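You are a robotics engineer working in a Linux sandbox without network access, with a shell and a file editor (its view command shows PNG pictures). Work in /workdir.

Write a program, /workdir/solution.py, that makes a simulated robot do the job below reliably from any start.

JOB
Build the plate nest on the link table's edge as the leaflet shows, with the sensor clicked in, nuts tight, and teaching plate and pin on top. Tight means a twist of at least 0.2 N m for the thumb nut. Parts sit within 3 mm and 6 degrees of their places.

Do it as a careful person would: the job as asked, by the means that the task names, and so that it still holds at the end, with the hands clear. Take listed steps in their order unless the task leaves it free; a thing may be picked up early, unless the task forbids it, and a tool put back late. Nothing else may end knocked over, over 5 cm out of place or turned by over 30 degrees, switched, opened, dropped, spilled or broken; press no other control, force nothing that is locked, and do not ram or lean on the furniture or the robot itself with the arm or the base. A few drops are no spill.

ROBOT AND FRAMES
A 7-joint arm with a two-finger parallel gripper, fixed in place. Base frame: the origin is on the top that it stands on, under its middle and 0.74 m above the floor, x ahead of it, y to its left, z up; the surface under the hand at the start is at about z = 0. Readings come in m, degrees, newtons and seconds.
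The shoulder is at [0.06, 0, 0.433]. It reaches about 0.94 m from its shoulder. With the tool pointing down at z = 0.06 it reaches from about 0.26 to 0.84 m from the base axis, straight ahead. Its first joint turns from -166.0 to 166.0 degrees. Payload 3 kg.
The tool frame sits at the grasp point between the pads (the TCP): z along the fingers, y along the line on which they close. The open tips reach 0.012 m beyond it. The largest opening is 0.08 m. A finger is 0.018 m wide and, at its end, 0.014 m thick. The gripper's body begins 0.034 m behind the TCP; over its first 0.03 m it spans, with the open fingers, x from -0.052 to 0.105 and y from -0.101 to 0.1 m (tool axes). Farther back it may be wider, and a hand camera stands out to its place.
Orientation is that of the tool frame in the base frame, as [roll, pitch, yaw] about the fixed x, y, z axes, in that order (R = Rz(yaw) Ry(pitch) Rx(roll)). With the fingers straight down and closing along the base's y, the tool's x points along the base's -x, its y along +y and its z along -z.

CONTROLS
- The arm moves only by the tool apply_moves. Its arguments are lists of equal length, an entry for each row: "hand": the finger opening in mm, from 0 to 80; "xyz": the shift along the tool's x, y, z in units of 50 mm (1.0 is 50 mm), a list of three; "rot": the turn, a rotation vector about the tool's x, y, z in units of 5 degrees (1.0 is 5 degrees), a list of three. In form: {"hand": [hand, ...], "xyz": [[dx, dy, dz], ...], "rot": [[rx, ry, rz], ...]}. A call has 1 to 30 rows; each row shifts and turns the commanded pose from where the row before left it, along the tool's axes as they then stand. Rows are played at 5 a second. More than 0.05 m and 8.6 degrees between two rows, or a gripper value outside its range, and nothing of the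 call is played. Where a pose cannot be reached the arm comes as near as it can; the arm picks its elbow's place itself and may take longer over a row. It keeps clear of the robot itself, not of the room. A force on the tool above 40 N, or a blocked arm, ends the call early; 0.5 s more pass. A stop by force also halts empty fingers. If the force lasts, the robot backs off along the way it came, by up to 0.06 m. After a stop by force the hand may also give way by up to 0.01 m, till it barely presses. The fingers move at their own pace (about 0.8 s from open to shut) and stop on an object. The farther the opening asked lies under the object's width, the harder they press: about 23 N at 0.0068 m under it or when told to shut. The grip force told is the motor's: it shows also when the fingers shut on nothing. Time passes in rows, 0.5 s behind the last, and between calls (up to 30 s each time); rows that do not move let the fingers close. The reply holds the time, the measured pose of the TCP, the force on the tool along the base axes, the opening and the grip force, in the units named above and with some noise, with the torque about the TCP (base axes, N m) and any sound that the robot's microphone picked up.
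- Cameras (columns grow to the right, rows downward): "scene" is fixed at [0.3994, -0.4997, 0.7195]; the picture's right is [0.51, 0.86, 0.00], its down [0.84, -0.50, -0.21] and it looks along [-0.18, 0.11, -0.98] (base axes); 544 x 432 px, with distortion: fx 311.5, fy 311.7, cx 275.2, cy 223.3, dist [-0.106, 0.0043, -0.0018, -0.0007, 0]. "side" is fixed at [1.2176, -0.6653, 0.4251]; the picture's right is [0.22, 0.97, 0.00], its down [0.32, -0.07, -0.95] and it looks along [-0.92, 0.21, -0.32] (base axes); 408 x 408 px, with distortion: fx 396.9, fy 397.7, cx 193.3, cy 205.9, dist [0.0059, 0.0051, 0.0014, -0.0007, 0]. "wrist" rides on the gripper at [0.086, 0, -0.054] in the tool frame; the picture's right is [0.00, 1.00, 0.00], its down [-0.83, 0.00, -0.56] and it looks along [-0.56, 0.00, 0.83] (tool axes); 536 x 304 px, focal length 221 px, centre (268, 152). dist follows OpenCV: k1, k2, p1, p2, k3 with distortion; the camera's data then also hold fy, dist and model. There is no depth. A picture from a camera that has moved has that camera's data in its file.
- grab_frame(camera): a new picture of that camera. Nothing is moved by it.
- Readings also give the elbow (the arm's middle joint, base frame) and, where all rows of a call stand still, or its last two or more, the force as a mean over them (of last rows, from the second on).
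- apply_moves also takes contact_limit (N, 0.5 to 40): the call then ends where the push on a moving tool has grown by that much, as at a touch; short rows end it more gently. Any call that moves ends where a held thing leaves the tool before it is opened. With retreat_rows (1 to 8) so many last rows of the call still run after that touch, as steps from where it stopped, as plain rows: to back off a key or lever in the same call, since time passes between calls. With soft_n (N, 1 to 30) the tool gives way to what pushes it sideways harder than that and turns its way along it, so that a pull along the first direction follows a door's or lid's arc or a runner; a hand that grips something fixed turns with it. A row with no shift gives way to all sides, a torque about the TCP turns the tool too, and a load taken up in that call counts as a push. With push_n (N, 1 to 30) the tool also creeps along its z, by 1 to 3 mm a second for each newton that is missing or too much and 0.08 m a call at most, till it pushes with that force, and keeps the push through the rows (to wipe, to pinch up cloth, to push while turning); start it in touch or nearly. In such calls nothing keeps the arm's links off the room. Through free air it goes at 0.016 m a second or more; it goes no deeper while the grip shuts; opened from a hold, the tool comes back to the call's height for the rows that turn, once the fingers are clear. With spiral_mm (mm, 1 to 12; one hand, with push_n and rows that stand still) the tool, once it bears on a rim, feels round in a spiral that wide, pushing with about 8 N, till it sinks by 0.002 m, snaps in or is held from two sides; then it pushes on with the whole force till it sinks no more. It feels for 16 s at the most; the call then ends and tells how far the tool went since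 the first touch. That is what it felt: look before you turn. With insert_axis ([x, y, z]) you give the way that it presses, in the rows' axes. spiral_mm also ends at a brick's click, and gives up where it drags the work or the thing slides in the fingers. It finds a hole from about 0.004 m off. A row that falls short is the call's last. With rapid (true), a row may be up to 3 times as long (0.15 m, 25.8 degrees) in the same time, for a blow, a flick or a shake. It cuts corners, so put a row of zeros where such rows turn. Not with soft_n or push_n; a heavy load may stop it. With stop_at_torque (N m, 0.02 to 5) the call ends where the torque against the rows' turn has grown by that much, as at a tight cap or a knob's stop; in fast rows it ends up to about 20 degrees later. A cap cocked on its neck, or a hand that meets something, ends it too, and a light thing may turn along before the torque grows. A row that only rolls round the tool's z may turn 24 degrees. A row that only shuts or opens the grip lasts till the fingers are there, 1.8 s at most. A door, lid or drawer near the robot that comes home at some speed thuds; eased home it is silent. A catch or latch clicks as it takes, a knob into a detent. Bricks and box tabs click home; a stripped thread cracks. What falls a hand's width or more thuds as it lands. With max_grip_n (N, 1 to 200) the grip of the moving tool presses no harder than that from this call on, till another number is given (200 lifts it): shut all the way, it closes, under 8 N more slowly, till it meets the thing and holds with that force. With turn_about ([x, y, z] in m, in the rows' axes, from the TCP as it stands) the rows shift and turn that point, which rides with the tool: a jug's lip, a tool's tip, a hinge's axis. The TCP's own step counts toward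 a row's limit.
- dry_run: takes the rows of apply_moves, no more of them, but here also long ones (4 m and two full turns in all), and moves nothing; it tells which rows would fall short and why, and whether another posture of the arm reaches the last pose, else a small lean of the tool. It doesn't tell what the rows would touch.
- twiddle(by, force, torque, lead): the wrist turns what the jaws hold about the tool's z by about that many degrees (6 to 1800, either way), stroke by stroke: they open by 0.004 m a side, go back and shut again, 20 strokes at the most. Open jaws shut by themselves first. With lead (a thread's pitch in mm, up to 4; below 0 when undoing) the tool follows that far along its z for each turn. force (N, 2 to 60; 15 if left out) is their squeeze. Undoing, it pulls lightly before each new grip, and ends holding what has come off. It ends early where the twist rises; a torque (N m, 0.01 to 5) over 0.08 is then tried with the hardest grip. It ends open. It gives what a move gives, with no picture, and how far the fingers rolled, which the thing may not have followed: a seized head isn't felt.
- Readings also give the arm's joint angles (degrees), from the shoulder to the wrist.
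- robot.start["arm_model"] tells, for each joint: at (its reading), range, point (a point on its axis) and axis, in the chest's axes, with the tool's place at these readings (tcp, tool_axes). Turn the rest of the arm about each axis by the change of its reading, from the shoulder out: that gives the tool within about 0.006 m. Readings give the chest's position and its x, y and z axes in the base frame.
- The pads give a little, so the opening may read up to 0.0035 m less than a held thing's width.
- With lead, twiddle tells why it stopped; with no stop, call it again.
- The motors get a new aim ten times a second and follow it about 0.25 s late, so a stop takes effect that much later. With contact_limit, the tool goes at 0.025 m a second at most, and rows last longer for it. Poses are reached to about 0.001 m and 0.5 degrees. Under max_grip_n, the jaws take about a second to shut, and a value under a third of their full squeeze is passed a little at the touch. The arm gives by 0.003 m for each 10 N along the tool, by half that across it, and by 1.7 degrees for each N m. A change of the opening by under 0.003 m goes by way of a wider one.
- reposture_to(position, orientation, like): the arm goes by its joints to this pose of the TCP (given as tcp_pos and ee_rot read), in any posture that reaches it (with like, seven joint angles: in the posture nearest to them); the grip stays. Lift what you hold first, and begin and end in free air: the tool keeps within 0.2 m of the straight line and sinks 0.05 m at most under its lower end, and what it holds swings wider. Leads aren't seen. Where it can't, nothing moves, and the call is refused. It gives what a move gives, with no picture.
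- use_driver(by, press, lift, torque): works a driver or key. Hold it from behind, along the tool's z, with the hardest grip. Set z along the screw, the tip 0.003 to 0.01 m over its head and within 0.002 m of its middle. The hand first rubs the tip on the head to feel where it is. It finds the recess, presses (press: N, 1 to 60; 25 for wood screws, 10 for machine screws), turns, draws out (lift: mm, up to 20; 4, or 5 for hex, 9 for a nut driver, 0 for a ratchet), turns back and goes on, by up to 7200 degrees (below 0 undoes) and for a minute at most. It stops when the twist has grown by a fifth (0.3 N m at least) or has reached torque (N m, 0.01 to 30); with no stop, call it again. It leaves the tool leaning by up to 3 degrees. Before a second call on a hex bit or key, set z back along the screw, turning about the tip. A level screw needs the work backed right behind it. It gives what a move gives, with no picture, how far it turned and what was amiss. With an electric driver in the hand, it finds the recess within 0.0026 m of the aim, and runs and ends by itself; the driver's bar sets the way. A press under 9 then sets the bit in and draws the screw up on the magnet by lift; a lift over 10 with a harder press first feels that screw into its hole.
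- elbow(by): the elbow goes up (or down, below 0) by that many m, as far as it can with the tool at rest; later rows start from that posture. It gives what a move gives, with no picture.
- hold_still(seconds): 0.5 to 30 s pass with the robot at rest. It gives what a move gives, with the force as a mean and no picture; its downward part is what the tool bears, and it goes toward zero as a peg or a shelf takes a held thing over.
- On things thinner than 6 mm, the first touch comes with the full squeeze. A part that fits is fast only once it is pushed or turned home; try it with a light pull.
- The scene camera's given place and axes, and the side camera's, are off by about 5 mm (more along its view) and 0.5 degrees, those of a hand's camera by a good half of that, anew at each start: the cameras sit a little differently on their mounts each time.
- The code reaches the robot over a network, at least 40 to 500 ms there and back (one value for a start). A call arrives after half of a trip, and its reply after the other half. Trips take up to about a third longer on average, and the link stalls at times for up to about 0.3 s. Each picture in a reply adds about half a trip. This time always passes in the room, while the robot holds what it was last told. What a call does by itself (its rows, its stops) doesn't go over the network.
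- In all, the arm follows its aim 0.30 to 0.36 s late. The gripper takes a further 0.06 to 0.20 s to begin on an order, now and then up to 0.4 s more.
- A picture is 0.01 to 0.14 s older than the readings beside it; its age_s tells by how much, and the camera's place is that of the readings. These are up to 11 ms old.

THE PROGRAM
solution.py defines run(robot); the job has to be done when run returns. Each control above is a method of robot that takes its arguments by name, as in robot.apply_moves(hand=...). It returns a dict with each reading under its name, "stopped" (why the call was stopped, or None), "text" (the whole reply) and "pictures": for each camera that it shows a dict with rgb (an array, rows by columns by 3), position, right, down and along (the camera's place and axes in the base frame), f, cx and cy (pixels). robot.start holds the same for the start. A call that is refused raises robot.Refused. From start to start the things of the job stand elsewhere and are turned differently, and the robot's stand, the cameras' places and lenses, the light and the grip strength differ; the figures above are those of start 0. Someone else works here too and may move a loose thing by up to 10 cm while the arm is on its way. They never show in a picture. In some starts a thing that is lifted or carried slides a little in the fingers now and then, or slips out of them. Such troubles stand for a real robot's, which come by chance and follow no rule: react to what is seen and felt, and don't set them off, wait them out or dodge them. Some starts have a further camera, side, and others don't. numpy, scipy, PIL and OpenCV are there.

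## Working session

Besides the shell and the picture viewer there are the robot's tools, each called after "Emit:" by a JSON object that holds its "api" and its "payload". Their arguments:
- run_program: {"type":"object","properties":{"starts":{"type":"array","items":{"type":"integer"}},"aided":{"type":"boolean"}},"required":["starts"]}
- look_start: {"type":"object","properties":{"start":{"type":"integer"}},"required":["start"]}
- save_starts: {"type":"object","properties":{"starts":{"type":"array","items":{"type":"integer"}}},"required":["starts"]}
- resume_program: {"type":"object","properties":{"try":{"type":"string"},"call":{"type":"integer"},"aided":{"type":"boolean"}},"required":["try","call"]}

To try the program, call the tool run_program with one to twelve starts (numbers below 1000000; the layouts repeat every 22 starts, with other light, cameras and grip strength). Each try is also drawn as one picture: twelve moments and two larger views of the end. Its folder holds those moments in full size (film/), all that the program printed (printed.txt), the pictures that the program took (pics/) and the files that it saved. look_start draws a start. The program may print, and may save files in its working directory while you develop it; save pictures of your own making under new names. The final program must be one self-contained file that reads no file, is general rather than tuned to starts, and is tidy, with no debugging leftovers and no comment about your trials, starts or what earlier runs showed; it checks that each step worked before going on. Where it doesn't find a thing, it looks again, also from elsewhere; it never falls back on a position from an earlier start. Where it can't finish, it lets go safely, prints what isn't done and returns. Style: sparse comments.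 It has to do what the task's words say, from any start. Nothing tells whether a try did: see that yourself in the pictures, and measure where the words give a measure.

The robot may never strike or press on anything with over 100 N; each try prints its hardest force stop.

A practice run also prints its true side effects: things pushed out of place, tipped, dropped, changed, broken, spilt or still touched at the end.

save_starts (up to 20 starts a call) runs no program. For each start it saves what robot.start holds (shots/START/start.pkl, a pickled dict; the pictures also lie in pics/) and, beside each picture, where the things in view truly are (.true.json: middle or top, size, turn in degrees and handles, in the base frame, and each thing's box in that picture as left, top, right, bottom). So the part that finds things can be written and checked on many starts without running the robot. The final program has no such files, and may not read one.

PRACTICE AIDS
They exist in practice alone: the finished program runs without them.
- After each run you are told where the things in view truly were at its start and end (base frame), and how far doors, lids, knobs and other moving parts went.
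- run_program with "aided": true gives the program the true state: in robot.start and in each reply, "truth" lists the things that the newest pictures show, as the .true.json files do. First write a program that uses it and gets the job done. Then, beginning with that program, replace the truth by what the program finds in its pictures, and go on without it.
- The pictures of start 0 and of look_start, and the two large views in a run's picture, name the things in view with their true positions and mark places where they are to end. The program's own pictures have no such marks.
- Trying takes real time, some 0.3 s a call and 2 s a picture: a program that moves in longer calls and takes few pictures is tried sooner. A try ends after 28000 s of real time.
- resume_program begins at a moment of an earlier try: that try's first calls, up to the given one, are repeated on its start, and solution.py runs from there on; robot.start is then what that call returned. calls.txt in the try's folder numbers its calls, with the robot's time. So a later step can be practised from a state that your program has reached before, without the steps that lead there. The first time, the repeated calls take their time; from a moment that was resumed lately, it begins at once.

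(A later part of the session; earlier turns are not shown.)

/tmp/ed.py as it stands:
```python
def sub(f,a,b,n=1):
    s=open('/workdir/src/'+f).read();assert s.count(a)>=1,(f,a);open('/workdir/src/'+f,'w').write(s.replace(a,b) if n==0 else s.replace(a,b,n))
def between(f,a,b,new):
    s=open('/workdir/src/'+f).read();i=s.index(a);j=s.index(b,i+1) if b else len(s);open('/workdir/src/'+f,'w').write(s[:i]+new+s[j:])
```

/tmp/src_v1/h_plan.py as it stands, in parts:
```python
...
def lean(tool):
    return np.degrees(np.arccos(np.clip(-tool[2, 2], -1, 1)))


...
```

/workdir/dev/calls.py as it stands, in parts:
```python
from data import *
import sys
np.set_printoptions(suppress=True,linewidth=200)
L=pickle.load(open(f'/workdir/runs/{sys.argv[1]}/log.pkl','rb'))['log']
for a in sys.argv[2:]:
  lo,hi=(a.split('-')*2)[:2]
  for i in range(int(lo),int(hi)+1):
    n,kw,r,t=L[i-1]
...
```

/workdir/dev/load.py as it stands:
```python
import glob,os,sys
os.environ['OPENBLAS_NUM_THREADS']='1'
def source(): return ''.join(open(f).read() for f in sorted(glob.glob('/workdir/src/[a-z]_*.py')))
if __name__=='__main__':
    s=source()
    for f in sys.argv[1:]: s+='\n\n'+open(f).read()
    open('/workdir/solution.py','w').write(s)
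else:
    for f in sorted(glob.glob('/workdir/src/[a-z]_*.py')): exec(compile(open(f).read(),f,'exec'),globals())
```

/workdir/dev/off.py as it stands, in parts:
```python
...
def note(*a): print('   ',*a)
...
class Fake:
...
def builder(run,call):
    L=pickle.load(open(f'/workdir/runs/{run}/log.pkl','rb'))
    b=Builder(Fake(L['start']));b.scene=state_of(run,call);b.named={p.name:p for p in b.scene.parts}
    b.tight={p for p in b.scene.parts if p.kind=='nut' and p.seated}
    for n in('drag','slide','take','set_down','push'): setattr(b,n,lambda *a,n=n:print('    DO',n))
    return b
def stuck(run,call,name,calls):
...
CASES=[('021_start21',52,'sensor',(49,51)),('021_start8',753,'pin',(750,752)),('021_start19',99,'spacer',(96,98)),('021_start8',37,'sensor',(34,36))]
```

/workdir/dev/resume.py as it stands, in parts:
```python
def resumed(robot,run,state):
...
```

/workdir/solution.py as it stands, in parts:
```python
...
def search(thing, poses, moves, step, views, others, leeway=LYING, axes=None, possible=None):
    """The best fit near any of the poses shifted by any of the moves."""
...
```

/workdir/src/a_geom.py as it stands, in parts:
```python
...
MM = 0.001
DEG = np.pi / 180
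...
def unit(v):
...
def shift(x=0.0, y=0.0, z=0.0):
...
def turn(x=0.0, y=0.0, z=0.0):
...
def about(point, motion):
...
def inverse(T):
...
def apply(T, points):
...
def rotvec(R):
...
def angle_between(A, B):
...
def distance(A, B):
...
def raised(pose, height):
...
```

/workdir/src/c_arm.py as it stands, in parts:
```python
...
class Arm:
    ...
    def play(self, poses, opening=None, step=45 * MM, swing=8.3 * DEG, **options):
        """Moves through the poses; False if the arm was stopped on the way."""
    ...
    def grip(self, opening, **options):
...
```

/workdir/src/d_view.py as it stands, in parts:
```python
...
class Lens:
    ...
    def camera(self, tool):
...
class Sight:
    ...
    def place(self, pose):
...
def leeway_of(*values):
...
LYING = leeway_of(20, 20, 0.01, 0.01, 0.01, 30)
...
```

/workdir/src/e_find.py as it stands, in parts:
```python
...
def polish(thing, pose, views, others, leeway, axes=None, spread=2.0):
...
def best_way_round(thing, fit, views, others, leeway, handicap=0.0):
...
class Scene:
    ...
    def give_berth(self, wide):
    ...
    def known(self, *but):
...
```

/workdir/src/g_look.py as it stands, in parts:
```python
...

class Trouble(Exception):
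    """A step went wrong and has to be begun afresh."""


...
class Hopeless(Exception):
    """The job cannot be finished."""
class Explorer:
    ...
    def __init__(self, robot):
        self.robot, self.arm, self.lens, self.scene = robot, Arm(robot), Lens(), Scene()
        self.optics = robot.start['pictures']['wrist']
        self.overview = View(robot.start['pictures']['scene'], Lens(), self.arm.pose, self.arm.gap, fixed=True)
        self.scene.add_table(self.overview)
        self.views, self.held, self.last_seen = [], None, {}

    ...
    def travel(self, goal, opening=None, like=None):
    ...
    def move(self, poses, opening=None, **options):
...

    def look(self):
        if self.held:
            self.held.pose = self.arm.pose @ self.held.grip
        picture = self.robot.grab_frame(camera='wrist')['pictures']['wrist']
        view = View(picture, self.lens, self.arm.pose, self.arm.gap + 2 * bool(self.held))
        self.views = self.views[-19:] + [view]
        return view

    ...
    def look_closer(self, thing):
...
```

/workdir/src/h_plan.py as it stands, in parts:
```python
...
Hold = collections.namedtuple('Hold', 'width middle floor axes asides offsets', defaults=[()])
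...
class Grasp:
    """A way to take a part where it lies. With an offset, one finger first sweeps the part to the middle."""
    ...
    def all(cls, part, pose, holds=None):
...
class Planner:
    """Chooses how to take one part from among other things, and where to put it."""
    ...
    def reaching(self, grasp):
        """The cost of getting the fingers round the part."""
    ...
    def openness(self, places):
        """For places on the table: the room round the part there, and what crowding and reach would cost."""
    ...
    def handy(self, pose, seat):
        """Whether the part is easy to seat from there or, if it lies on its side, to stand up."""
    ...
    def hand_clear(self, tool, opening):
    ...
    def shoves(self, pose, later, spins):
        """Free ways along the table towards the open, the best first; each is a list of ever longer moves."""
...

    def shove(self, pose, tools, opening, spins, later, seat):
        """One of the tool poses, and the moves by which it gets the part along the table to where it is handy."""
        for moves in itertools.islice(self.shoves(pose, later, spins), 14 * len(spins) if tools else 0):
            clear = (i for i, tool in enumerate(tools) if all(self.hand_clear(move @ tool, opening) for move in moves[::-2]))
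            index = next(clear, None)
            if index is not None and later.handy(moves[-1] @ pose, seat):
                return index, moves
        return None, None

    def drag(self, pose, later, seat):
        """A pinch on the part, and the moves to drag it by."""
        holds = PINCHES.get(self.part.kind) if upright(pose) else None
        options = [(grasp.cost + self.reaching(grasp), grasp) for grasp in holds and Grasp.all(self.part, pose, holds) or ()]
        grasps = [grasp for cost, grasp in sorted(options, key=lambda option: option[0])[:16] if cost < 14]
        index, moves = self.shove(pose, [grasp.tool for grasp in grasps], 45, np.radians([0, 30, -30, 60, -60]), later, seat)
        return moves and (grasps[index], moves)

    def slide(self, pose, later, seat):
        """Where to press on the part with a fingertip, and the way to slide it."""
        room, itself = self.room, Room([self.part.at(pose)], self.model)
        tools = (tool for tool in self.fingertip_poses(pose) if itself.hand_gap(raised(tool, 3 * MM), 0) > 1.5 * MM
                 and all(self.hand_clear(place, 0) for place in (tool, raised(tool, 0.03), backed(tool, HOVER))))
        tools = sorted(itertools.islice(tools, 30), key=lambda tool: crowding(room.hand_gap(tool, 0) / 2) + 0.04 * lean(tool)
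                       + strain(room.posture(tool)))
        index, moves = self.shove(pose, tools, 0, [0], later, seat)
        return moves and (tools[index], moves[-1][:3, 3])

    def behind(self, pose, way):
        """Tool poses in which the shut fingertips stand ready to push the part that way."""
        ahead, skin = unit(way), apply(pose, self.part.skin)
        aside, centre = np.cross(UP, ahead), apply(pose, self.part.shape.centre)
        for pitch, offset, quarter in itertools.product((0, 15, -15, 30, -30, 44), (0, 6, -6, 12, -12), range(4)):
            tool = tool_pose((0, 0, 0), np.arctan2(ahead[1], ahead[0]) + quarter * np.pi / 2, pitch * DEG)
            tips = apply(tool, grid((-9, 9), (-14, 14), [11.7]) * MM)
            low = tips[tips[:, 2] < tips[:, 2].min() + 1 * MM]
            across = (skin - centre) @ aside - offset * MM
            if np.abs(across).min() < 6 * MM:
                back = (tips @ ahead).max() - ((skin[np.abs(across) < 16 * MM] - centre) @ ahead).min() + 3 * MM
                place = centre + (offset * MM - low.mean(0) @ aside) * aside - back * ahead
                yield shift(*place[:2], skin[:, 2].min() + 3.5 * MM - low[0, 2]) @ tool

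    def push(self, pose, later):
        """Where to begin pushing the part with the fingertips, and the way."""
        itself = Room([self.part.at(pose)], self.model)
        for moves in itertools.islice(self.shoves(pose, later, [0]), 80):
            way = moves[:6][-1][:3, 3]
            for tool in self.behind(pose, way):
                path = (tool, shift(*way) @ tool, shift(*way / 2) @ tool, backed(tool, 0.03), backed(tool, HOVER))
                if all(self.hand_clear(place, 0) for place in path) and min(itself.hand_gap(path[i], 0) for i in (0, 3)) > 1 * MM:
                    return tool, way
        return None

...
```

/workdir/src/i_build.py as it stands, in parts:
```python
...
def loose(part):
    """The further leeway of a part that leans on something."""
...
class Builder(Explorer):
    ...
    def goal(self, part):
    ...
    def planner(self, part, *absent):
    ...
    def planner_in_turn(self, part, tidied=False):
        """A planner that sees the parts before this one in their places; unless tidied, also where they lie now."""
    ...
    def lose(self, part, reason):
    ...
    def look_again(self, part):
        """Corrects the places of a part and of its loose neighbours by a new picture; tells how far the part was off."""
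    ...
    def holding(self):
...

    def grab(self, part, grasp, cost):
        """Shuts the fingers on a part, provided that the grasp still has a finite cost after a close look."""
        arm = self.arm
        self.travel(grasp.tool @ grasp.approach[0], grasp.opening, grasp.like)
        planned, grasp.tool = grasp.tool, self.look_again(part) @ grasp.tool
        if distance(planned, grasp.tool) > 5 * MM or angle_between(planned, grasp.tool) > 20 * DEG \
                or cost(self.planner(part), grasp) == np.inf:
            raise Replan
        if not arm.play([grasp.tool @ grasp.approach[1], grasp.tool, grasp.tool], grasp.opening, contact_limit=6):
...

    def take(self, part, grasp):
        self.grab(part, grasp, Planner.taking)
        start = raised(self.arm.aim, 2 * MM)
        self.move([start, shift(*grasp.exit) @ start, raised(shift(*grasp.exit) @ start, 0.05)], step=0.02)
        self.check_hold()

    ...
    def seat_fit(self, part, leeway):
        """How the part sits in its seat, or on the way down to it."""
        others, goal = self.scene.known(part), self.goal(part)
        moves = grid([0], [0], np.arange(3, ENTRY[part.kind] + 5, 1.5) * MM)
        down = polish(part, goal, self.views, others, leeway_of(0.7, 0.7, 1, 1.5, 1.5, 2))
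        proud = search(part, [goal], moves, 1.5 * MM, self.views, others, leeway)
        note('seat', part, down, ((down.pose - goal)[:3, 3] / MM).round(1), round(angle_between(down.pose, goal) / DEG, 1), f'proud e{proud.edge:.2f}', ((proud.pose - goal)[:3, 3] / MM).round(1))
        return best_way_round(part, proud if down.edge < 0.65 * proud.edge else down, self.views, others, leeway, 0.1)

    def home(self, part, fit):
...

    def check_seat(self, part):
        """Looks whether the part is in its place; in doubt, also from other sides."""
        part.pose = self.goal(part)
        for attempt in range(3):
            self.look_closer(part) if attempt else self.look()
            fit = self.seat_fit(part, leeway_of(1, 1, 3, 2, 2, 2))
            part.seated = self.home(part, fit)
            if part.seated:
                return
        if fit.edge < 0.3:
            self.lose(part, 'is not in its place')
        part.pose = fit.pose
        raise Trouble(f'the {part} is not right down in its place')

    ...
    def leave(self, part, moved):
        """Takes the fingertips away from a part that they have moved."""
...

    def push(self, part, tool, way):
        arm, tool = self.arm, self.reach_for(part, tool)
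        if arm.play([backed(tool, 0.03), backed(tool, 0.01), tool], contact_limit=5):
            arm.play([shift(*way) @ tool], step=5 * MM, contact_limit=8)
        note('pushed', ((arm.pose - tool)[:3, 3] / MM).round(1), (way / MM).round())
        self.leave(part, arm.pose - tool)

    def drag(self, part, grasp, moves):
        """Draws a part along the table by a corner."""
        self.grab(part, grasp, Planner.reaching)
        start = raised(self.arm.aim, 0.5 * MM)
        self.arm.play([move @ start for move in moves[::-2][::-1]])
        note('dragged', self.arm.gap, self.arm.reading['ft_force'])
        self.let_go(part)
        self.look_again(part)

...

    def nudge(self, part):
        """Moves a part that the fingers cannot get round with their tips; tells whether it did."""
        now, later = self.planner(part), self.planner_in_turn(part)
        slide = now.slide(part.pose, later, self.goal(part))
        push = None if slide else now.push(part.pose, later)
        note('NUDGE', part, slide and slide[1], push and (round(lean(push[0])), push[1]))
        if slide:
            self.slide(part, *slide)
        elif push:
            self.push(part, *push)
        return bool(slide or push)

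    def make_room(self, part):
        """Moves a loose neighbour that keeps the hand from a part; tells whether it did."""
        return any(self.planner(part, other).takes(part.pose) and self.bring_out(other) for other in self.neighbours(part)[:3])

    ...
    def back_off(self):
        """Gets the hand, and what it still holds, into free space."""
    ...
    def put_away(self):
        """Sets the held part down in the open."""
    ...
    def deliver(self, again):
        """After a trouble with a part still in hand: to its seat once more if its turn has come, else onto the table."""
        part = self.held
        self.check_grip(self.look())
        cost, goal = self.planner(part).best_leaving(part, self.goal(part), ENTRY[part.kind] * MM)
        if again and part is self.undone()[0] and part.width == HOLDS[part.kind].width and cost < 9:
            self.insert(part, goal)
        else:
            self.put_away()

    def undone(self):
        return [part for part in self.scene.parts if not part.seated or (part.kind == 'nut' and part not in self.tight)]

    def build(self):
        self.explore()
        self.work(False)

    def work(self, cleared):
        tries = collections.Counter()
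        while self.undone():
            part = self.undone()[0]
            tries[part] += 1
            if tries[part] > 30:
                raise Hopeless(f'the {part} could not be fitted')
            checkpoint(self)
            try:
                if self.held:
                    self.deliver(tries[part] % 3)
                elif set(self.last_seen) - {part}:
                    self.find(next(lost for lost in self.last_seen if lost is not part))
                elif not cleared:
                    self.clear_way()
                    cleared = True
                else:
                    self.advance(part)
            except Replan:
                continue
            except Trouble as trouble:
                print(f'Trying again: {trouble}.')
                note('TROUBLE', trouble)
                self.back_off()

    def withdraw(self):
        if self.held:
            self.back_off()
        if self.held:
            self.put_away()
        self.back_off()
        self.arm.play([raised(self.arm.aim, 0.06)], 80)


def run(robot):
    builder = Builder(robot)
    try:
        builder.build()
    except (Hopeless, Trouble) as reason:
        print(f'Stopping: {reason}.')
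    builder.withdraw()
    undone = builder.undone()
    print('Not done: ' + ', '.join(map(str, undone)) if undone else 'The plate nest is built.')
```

```bash
cd /workdir && cat > /tmp/e3.py <<'E'
exec(open('/tmp/ed.py').read())
between('h_plan.py','    def shove(self','    def drag(self','''    def shove(self, pose, tools, opening, spins, later, good):
        """One of the tool poses, and the moves by which it gets the part along the table to a good place."""
        for moves in itertools.islice(self.shoves(pose, later, spins), 14 * len(spins) if tools else 0):
            clear = (i for i, tool in enumerate(tools) if all(self.hand_clear(move @ tool, opening) for move in moves[::-2]))
            index = next(clear, None)
            if index is not None and good(moves[-1] @ pose):
                return index, moves
        return None, None

    def freer(self, before, after):
        costs = self.openness(np.array([apply(pose, self.part.shape.centre) * (1, 1, 0) for pose in (before, after)]))[1]
        return costs[1] < costs[0] - 0.1

''')
sub('h_plan.py','''        index, moves = self.shove(pose, [grasp.tool for grasp in grasps], 45, np.radians([0, 30, -30, 60, -60]), later, seat)
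''','''        spins = np.radians([0, 30, -30, 60, -60])
        index, moves = self.shove(pose, [grasp.tool for grasp in grasps], 45, spins, later, lambda end: later.handy(end, seat))
''')
sub('h_plan.py','self.shove(pose, tools, 0, [0], later, seat)','self.shove(pose, tools, 0, [0], later, lambda end: later.handy(end, seat))')
sub('h_plan.py','''    def behind(self''','''    def nip(self, pose, later):
        """A light pinch at any angle to the part, and the way to draw it by."""
        grasps = []
        for heading in np.arange(0, 360, 15) * DEG:
            axes = turn(z=-heading) @ pose
            skin = apply(axes, self.part.skin)
            length, width, _ = np.ptp(skin, axis=0) / MM
            hold = Hold(width, apply(inverse(axes), (skin.min(0) + skin.max(0)) / 2) / MM, 0, (), (0.4 * length,))
            grasps += [Grasp(self.part, pose, np.eye(4), hold, axes[1, :3], pitch, 0, 0.2 * i * length, 0)
                       for pitch in (-34, -20, 0, 20, 30, 38, 45, 52) for i in range(-2, 3) if width < 72]
        options = ((grasp.cost + self.reaching(grasp), grasp) for grasp in sorted(grasps, key=lambda grasp: grasp.cost))
        options = sorted(itertools.islice((option for option in options if option[0] < 19), 24), key=lambda option: option[0])
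        index, moves = self.shove(pose, [grasp.tool for _, grasp in options], 25, [0], later, functools.partial(later.freer, pose))
        return moves and (options[index][1], moves[-1][:3, 3])

    def behind(self''')
sub('h_plan.py','''            for tool in self.behind(pose, way):
''','''            for tool in self.behind(pose, way) if later.freer(pose, shift(*way) @ pose) else ():
''')

# builder
between('i_build.py','    def grab(self','    def take(self','''    def close_in(self, part, grasp, cost):
        """Gets the fingers round a part, provided that the grasp still has a finite cost after a close look."""
        arm = self.arm
        self.travel(grasp.tool @ grasp.approach[0], grasp.opening, grasp.like)
        planned, grasp.tool = grasp.tool, self.look_again(part) @ grasp.tool
        if distance(planned, grasp.tool) > 5 * MM or angle_between(planned, grasp.tool) > 20 * DEG \\
                or cost(self.planner(part), grasp) == np.inf:
            raise Replan
        free = arm.play([grasp.tool @ grasp.approach[1], grasp.tool, grasp.tool], grasp.opening, contact_limit=6)
        if not free and distance(arm.pose, grasp.tool) > 2.5 * MM:
            self.scene.bumps.append(grasp.tool)
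            self.lose(part, 'could not be got at')
        self.look()
        others = self.scene.known(part)
        fit = polish(part, part.pose, self.views, others, leeway_of(2, 2, 0.6, 0.01, 0.01, 3) + loose(part))
        note('at', part, fit, ((fit.pose - part.pose)[:3, 3] / MM).round(1), 'arm', ((inverse(grasp.tool) @ arm.pose)[:3, 3] / MM).round(1))
        best = best_way_round(part, fit, self.views, others, LYING + loose(part), 0.06)
        if not best.present:
            self.lose(part, 'is not between the fingers')
        part.pose = best.pose
        if best is not fit:
            note('other way', best)
            raise Trouble(f'the {part} lies another way round')

    def grab(self, part, grasp, cost):
        arm = self.arm
        self.close_in(part, grasp, cost)
        if not arm.play([arm.aim] * 2, 0) or abs(arm.gap - grasp.width + 0.5) > 3.5:
            note('gap', arm.gap)
            arm.grip(max(grasp.opening, arm.gap + 3))
            self.scene.bumps.append(grasp.tool)
            self.lose(part, 'was missed')
        note('gap', round(arm.gap, 1), arm.reading['finger_force'])
        seen, middle = shift(y=grasp.offset) @ inverse(arm.pose) @ part.pose, apply(grasp.grip, part.shape.centre)
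        swing = about(middle, turn(y=rotvec(seen @ inverse(grasp.grip))[1]))
        part.grip = shift(*(apply(seen, part.shape.centre) - middle) * (1, 0, 1)) @ swing @ grasp.grip
        self.held, self.views, part.seated, part.width = part, [], False, grasp.width

''')
sub('i_build.py','''        self.move([start, shift(*grasp.exit) @ start, raised(shift(*grasp.exit) @ start, 0.05)], step=0.02)
''','''        self.move([start, shift(*grasp.exit) @ start, raised(shift(*grasp.exit) @ start, 0.05)], step=0.02, contact_limit=15)
''')
sub('i_build.py','''self.views, others, leeway, 0.1)''','''self.views, others, leeway,
                              0.1 if part.kind == 'nut' else 0.05)''')
sub('i_build.py','''        for attempt in range(3):
            self.look_closer(part) if attempt else self.look()
''','''        overhead = unit(self.lens.camera(self.arm.pose)[:3, 3] - part.centre)[2] > 0.55
        for attempt in range(3):
            if (overhead and not afresh and not attempt) or not self.look_closer(part):
                self.look()
''')
sub('i_build.py','def check_seat(self, part):','def check_seat(self, part, afresh=False):')
sub('i_build.py','''    def push(self, part''','''    def nip(self, part, grasp, way):
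        """Draws a part along the table in a light pinch."""
        arm = self.arm
        self.close_in(part, grasp, Planner.reaching)
        drop = min(3 * MM - apply(part.pose, part.shape.corners)[:, 2].min(), 0)
        if arm.play([arm.aim] * 4, 0, max_grip_n=7) and arm.gap > 3:
            there = shift(*way) @ raised(arm.aim, 0.5 * MM)
            arm.play([there, raised(there, drop)], step=0.01, contact_limit=8)
        note('nipped', arm.gap, ((arm.pose - grasp.tool)[:3, 3] / MM).round(1), (way / MM).round())
        arm.grip(min(arm.gap + 12, grasp.opening), max_grip_n=200)
        self.leave(part, arm.pose - grasp.tool)

    def push(self, part''')
between('i_build.py','    def nudge(self','    def make_room(','''    def nudge(self, part):
        """Shifts a part that cannot be lifted from where it is; tells whether it did."""
        now, later = self.planner(part), self.planner_in_turn(part)
        for act, plan in ((self.slide, functools.partial(now.slide, seat=self.goal(part))), (self.nip, now.nip), (self.push, now.push)):
            steps = plan(part.pose, later)
            note('NUDGE', part, act.__name__, steps and (round(lean(getattr(steps[0], 'tool', steps[0]))), (steps[1] / MM).round()))
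            if steps:
                act(part, *steps)
                return True
        return False

''')
sub('i_build.py','''        else:
            self.put_away()

    def undone''','''        else:
            self.put_away()
            if part.kind == 'plate' and part is self.undone()[0]:
                self.review_guides()

    def review_guides(self):
        for guide in self.scene.parts:
            if guide.kind == 'guide':
                self.views = []
                self.check_seat(guide, afresh=True)

    def undone''')
sub('i_build.py','''            tries[part] += 1
''','''            tries[part] += 1
            self.patience = PATIENCE if tries[part] == 1 else self.patience
''')
sub('i_build.py','''    def withdraw(self):
''','''    def withdraw(self):
        self.patience = PATIENCE
''')
sub('g_look.py','''self.views, self.held, self.last_seen = [], None, {}''','''self.views, self.held, self.last_seen, self.patience = [], None, {}, PATIENCE''')
sub('g_look.py','''    def look(self):
''','''    def look(self):
        self.patience -= 1
        if self.patience < 0:
            raise Hopeless('more looking brings nothing')
''')
sub('g_look.py','''class Trouble(''','''PATIENCE = 100  # pictures for one part


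class Trouble(''')
E
python3 /tmp/e3.py; sed -i "s/'set_down','push')/'set_down','push','nip')/; s/setattr(b,n,lambda \*a,n=n:print('    DO',n))/f=lambda *a,n=n:print('    DO',n);f.__name__=n;setattr(b,n,f)/" dev/off.py; cat > dev/t36.py <<'E'
from off import *
def lying(p,x,y,like): return shift(x*MM,y*MM,0)@like
SET=pickle.load(open('/tmp/pins.pkl','rb'))
cases=[]
for (run,a,C,pose),st in zip(SET[1:5],(753,408,335,373)):
    b=builder(run,st);p=b.named['pin'];p.pose=pose;cases.append((run,b,p))
for st in (309,321):
    b=builder('024_start110',st);cases.append(('110',b,b.named['second black guide']))
b=builder('024_start101',327);b.named['pin'].pose=SET[2][3];cases.append(('101',b,b.named['second black guide']))
for c in CASES:
    if c[2]!='pin': cases.append((c[0],*stuck(*c)))
for run,b,p in cases:
    for wide in (True,False):
        b.scene.give_berth(wide);t=time.time();now,later=b.planner(p),b.planner_in_turn(p)
        n=now.nip(p.pose,later)
        print(run,p,(p.centre/MM).round(),'wide',wide,n and (round(n[0].cost,1),round(lean(n[0].tool)),n[0].family[2:4],round(n[0].width),round(n[0].opening),(n[1]/MM).round()),round(time.time()-t,1),'s')
        if n: break
E
time python3 dev/t36.py
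```

```text
021_start8 pin [587. -34.   8.] wide True (np.float64(9.5), 45, (45, np.float64(-7.204417348919501)), 50, 64, array([75., 75.,  0.])) 1.9 s
024_start101 pin [ 380. -352.    8.] wide True (np.float64(4.8), 20, (-20, np.float64(5.574560264202833)), 47, 61, array([62.,  0.,  0.])) 4.2 s
024_start107 pin [ 411. -352.    8.] wide True (np.float64(8.0), 45, (45, np.float64(0.0)), 43, 57, array([ 88., -12.,   0.])) 2.9 s
024_start107 pin [ 404. -315.    8.] wide True (np.float64(9.5), 45, (45, np.float64(-9.40163913810963)), 49, 63, array([ 88., -50.,   0.])) 2.4 s
110 second black guide [ 720. -533.   11.] wide True (np.float64(6.0), 30, (30, np.float64(-9.047819259200596)), 36, 50, array([-125.,  -12.,    0.])) 2.5 sTraceback (most recent call last):
  File "/workdir/dev/t36.py", line 15, in <module>
    n=now.nip(p.pose,later)
  File "/workdir/src/h_plan.py", line 288, in nip
    axes = turn(z=-heading) @ pose
           ~~~~~~~~~~~~~~~~~^~~~~~
ValueError: matmul: Input operand 1 does not have enough dimensions (has 0, gufunc core with signature (n?,k),(k,m?)->(n?,m?) requires 1)

real	0m33.306s
user	0m36.767s
sys	0m1.151s
```

```bash
cd /workdir && sed -n 170,192p runs/024_start110/notes.txt | cut -c1-150; ls runs/024_start110/state3[0-3]*; sed -i 's/for st in (309,321):/for st in (323,):/; s/^for run,b,p in cases:/for run,b,p in cases[4:]:\n    if p.pose is None: print(run,"none");continue/' dev/t36.py; time python3 dev/t36.py
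```

```text
[309] NUDGE second black guide None (30, array([0.0375, 0.05  , 0.    ]))
[312] hover second black guide e0.55 c0.93 px832 at [ 699.4 -527.7   10.9] up0.00 3 [-0.   0.2 -0. ]
[315] pushed [37.1 49.2  0.6] [38. 50.  0.]
[319] second black guide e0.38 c0.95 px273 at [ 748.8 -476.5   10.9] up-0.00
[321] second black guide e0.40 c0.97 px507 at [ 748.9 -476.4   10.9] up-0.00
[321] PLAN second black guide inf None
[321] OUT second black guide inf None None
[321] NUDGE second black guide None None
[321] TROUBLE the second black guide cannot be reached
[321] second black guide e0.40 c0.97 px507 at [ 748.9 -476.4   10.9] up-0.00
[323] second black guide e0.41 c0.98 px743 at [ 749.  -476.4   10.9] up-0.00
[323] PLAN second black guide inf None
[323] OUT second black guide inf None None
[323] NUDGE second black guide None None
[323] TROUBLE the second black guide cannot be reached
[323] second black guide e0.41 c0.98 px743 at [ 749.  -476.4   10.9] up-0.00
[325] second black guide e0.42 c0.98 px979 at [ 749.  -476.4   10.9] up-0.00
[325] PLAN second black guide inf None
[325] OUT second black guide inf None None
[325] NUDGE second black guide None None
[325] TROUBLE the second black guide cannot be reached
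[325] second black guide None
[327] second black guide e0.31 c0.94 px219 at [ 389.2 -334.7   55.7] up-0.00
runs/024_start110/state301.pkl
runs/024_start110/state306.pkl
runs/024_start110/state309.pkl
runs/024_start110/state316.pkl
runs/024_start110/state321.pkl
runs/024_start110/state323.pkl
runs/024_start110/state325.pkl
110 none
101 second black guide [ 362. -299.   11.] wide True (np.float64(6.0), 30, (30, np.float64(7.141672844547809)), 45, 59, array([100.,  50.,   0.])) 2.1 s
021_start21 sensor [370. 362.   8.] wide True (np.float64(2.5), 0, (0, np.float64(0.0)), 38, 52, array([   0., -100.,    0.])) 1.6 s
021_start19 spacer [ 505. -461.   17.] wide True (np.float64(2.5), 0, (0, np.float64(0.0)), 47, 61, array([12., 25.,  0.])) 1.4 s
021_start8 sensor [630. -32.   8.] wide True (np.float64(4.9), 20, (20, np.float64(7.559869681599586)), 31, 45, array([75., 75.,  0.])) 2.3 s
real	0m24.512s
user	0m28.107s
sys	0m0.787s
```

```bash
cd /workdir && ls runs/024_start100/state3[0-3]* runs/024_start101/state3[0-3]* runs/024_start107/state3[0-3]*; sed -n 150,172p runs/024_start100/notes.txt | cut -c1-220; cat > dev/x_many.py <<'E'
MOMENTS=[('024_start107',308,'pin'),('024_start101',300,None),('024_start110',301,'second black guide'),('024_start100',319,'second black guide')]
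def run(robot):
    def at(run,call):
        r=pickle.load(open(f'/workdir/runs/{run}/log.pkl','rb'))['log']
        return [x[2] for x in r[:call] if not isinstance(x[2],str) and 'tcp_pos' in x[2]][-1]
    RUN,STATE,NAME=min(MOMENTS,key=lambda m:np.linalg.norm(np.array(at(*m[:2])['tcp_pos'])-robot.start['tcp_pos']))
    print(RUN,STATE)
    start=dict(robot.start)
    if 'tcp_pos' not in start: print(start.keys())
    b=resumed(robot,RUN,STATE)
    undone=b.undone
    if NAME: b.undone=lambda:[] if b.named[NAME].seated else undone()
    try: b.work(True)
    except Hopeless as e: print('Stop',e)
    b.withdraw();print(undone())
E
python3 dev/load.py dev/resume.py dev/x_many.py dev/rec.py; for a in "107 306-308" "101 298-300" "110 299-301" "100 317-319"; do python3 dev/calls.py 024_start$a | cut -c1-150; done
```

```text
runs/024_start100/state319.pkl
runs/024_start100/state337.pkl
runs/024_start101/state300.pkl
runs/024_start101/state307.pkl
runs/024_start101/state310.pkl
runs/024_start101/state327.pkl
runs/024_start101/state335.pkl
runs/024_start107/state308.pkl
runs/024_start107/state31.pkl
runs/024_start107/state335.pkl
[294] TROUBLE the arm was stopped on its way
[297] seat second black guide e0.13 c0.01 px241 at [550.3   1.1  67.8] up1.00 [-0.1  0.1  0. ] 0.4 proud e0.13 [-0.   0.5  2.7]
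[297] in seat? e0.32 c0.07 px173 at [550.1   1.7 111.9] up-1.00
[297] second black guide e0.44 c0.82 px150 at [612.8 -39.7  10.9] up0.00
[299] second black guide e0.38 c0.89 px340 at [611.8 -39.9  10.9] up0.00
[299] PLAN second black guide inf None
[299] OUT second black guide 11.3 (True, (45, 0, 0), 0.0) None
[303] hover second black guide e0.41 c0.73 px617 at [611.1 -40.1  10.9] up0.00 3 [-0.7 -0.2  0. ]
[305] at second black guide e0.41 c0.82 px1039 at [611.5 -40.1  10.7] up-0.00 [ 0.4  0.  -0.2] arm [ 0.1  2.  -2.1]
[306] gap 42.5 31.5
[311] grip  e0.58 [-0.2, -0.4, -0.0, 0.1, 0.9, -0.2] e0.31 [-1.0, 0.2, 1.2, -0.0, -0.8, 0.1] e0.58 [-0.6, -0.3, 0.3, -0.1, 1.3, -0.4]
[313] STOP apply_moves stopped in row 8: the force on the tool changed by as much as was asked; the commanded pose now lies on the row's line, as far along as the 
[313] down [ 0.2  0.6 -0.2]
[319] PLAN second black guide 9.6 ((30, -11, 0), 0.0)
[319] OUT second black guide inf None None
[323] hover second black guide e0.56 c0.81 px404 at [695.2  74.8  10.9] up-0.00 2 [ 0.2 -0.2 -0. ]
[325] at second black guide e0.46 c0.90 px824 at [695.2  75.   10.3] up-0.00 [-0.   0.2 -0.6] arm [ 0.4 -0.4 -1.5]
[326] gap 21.8 31.0
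[332] grip  e0.49 [0.0, 0.0, 0.7, 0.1, -0.6, -0.1] e0.35 [1.6, 0.0, -0.1, 0.2, -0.3, 0.1] e0.49 [-0.8, 0.1, 1.2, 0.0, -1.9, -0.5]
[332] base deck e0.62 c0.20 px1180 at [565.3 -70.9  69.4] up1.00 [-0.4 -0.1 -0.4]
[334] press [ 0.4 -0.4  0.6] []
[337] seat second black guide e0.60 c0.88 px187 at [550.1   0.9  68.1] up1.00 [-0.2 -0.1  0.3] 0.6 proud e0.31 [-0.3 -0.2  4.1]
[337] PLAN third black guide 0.9 ((0, 0, 0), 0.0)
306 apply_ 2 {} t768.4 [ 476.9 -268.6  149.1] z [-0. -0. -1.] F [-0.5, -0.2, -0.1] T [0.03, -0.02, 0.02] gap 15.3  
307 repost 0 {} t770.2 [ 348.7 -399.5  183.9] z [-0.  0. -1.] F [-0.3, 0.2, -0.2] T [0.0, 0.04, -0.03] gap 0.0 thud 
308 grab_frame 
298 apply_ 5 {} t741.9 [443.5  85.8  78.4] z [-0. -0. -1.] F [-0.8, -0.6, 0.3] T [-0.03, 0.0, -0.03] gap 21.2  
299 repost 0 {} t744.8 [ 340.  -289.2  126.3] z [ 0. -0. -1.] F [0.1, 0.4, 0.0] T [-0.04, 0.01, 0.0] gap 0.2  
300 grab_frame 
299 grab_frame 
300 apply_ 2 {} t667.3 [ 679.2 -520.4   28.2] z [ 0.33 -0.08 -0.94] F [0.4, -0.5, 0.1] T [-0.02, 0.0, -0.02] gap 21.6  
301 apply_ 5 {} t669.2 [ 678.7 -519.6   79.3] z [ 0.33 -0.08 -0.94] F [0.0, 0.6, -0.2] T [-0.02, 0.0, -0.02] gap 0.0  
317 repost 0 {} t757.7 [639.9  95.5 120.1] z [ 0.38 -0.32 -0.87] F [-0.2, 0.1, -0.5] T [0.03, 0.0, -0.01] gap 80.3  
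318 apply_ 3 {} t759.0 [640.3  95.  107.9] z [ 0.38 -0.32 -0.87] F [0.8, 0.2, 0.1] T [0.04, 0.0, -0.01] gap 80.3  
319 grab_frame 
```

Emit:
{"api": "resume_program", "payload": {"try": "024_start107", "call": 307}}

```text
start 107: the program ran to its end; ended at 948 s after 52 calls; force stops 0; side effects: none; picture: runs/025_start107/film.png
truly, at the start (base frame, m): height spacer middle [0.502, -0.606, 0.009], turned 55.0 degrees; nest deck middle [0.253, -0.627, 0.005], turned 27.0 degrees; corner guide middle [0.339, -0.212, 0.022], turned 170.0 degrees; corner guide middle [0.226, -0.21, 0.022], turned -107.0 degrees; corner guide middle [0.421, -0.591, 0.022], turned 156.0 degrees; corner guide middle [0.46, -0.339, 0.022], turned -75.0 degrees; teaching plate middle [0.266, -0.105, 0.015], turned 88.0 degrees; teaching pin middle [0.475, -0.27, 0.025], turned 19.0 degrees; plate sensor middle [0.328, -0.263, 0.018], turned 93.0 degrees; thumb nut middle [0.465, -0.494, 0.009], turned -45.0 degrees; thumb nut middle [0.53, -0.186, 0.009], turned 178.0 degrees; leaflet middle [0.013, -0.457, 0.133], turned 94.0 degrees
truly, at the end (base frame, m): height spacer middle [0.35, -0.4, 0.061], turned -91.0 degrees; nest deck middle [0.35, -0.4, 0.075], turned -90.0 degrees; corner guide middle [0.39, -0.462, 0.089], turned -90.0 degrees; corner guide middle [0.309, -0.461, 0.089], turned 180.0 degrees; corner guide middle [0.391, -0.339, 0.089], turned 0.0 degrees; corner guide middle [0.31, -0.338, 0.089], turned 90.0 degrees; teaching plate middle [0.351, -0.399, 0.116], turned 90.0 degrees; teaching pin middle [0.351, -0.4, 0.136], turned -90.0 degrees; plate sensor middle [0.35, -0.4, 0.063], turned 124.0 degrees; thumb nut middle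 [0.35, -0.37, 0.088], turned -94.0 degrees; thumb nut middle [0.35, -0.43, 0.088], turned 135.0 degrees; leaflet middle [0.013, -0.457, 0.133], turned 94.0 degrees; parts holder middle [0.43, -0.1, 0.01], turned 90.0 degrees
024_start107 308
[]
cpu 78 real 1149 calls 52
```

Emit:
{"api": "resume_program", "payload": {"try": "024_start100", "call": 318}}

```text
start 100: the program ran to its end; ended at 832 s after 40 calls; force stops 2, the hardest at 40 N; side effects: none; picture: runs/026_start100/film.png
truly, at the start (base frame, m): height spacer middle [0.705, -0.063, 0.009], turned -151.0 degrees; nest deck middle [0.743, -0.276, 0.005], turned -70.0 degrees; corner guide middle [0.457, 0.041, 0.022], turned -72.0 degrees; corner guide middle [0.216, 0.145, 0.022], turned 99.0 degrees; corner guide middle [0.658, -0.007, 0.022], turned -143.0 degrees; corner guide middle [0.615, -0.041, 0.022], turned 161.0 degrees; teaching plate middle [0.315, 0.086, 0.015], turned 135.0 degrees; teaching pin middle [0.569, 0.107, 0.025], turned -120.0 degrees; plate sensor middle [0.422, 0.063, 0.018], turned -143.0 degrees; thumb nut middle [0.255, 0.188, 0.009], turned -89.0 degrees; thumb nut middle [0.631, 0.124, 0.009], turned 81.0 degrees; leaflet middle [0.359, -0.34, 0.133], turned 139.0 degrees
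truly, at the end (base frame, m): height spacer middle [0.566, -0.071, 0.061], turned 135.0 degrees; nest deck middle [0.566, -0.07, 0.075], turned 135.0 degrees; corner guide middle [0.457, 0.041, 0.022], turned -72.0 degrees; corner guide middle [0.581, -0.142, 0.089], turned -135.0 degrees; corner guide middle [0.55, 0.001, 0.09], turned 45.0 degrees; corner guide middle [0.493, -0.055, 0.09], turned 135.0 degrees; teaching plate middle [0.315, 0.086, 0.015], turned 135.0 degrees; teaching pin middle [0.569, 0.107, 0.025], turned -120.0 degrees; plate sensor middle [0.566, -0.071, 0.063], turned 98.0 degrees; thumb nut middle [0.412, 0.166, 0.028], turned -159.0 degrees; thumb nut middle [0.587, -0.092, 0.088], turned 73.0 degrees; parts holder middle [0.41, 0.198, 0.01], turned 135.0 degrees; leaflet middle [0.359, -0.34, 0.133], turned 139.0 degrees
024_start100 319
Trying again: the second black guide is not where it was.
[third black guide, plate, pin]
cpu 53 real 795 calls 40
```

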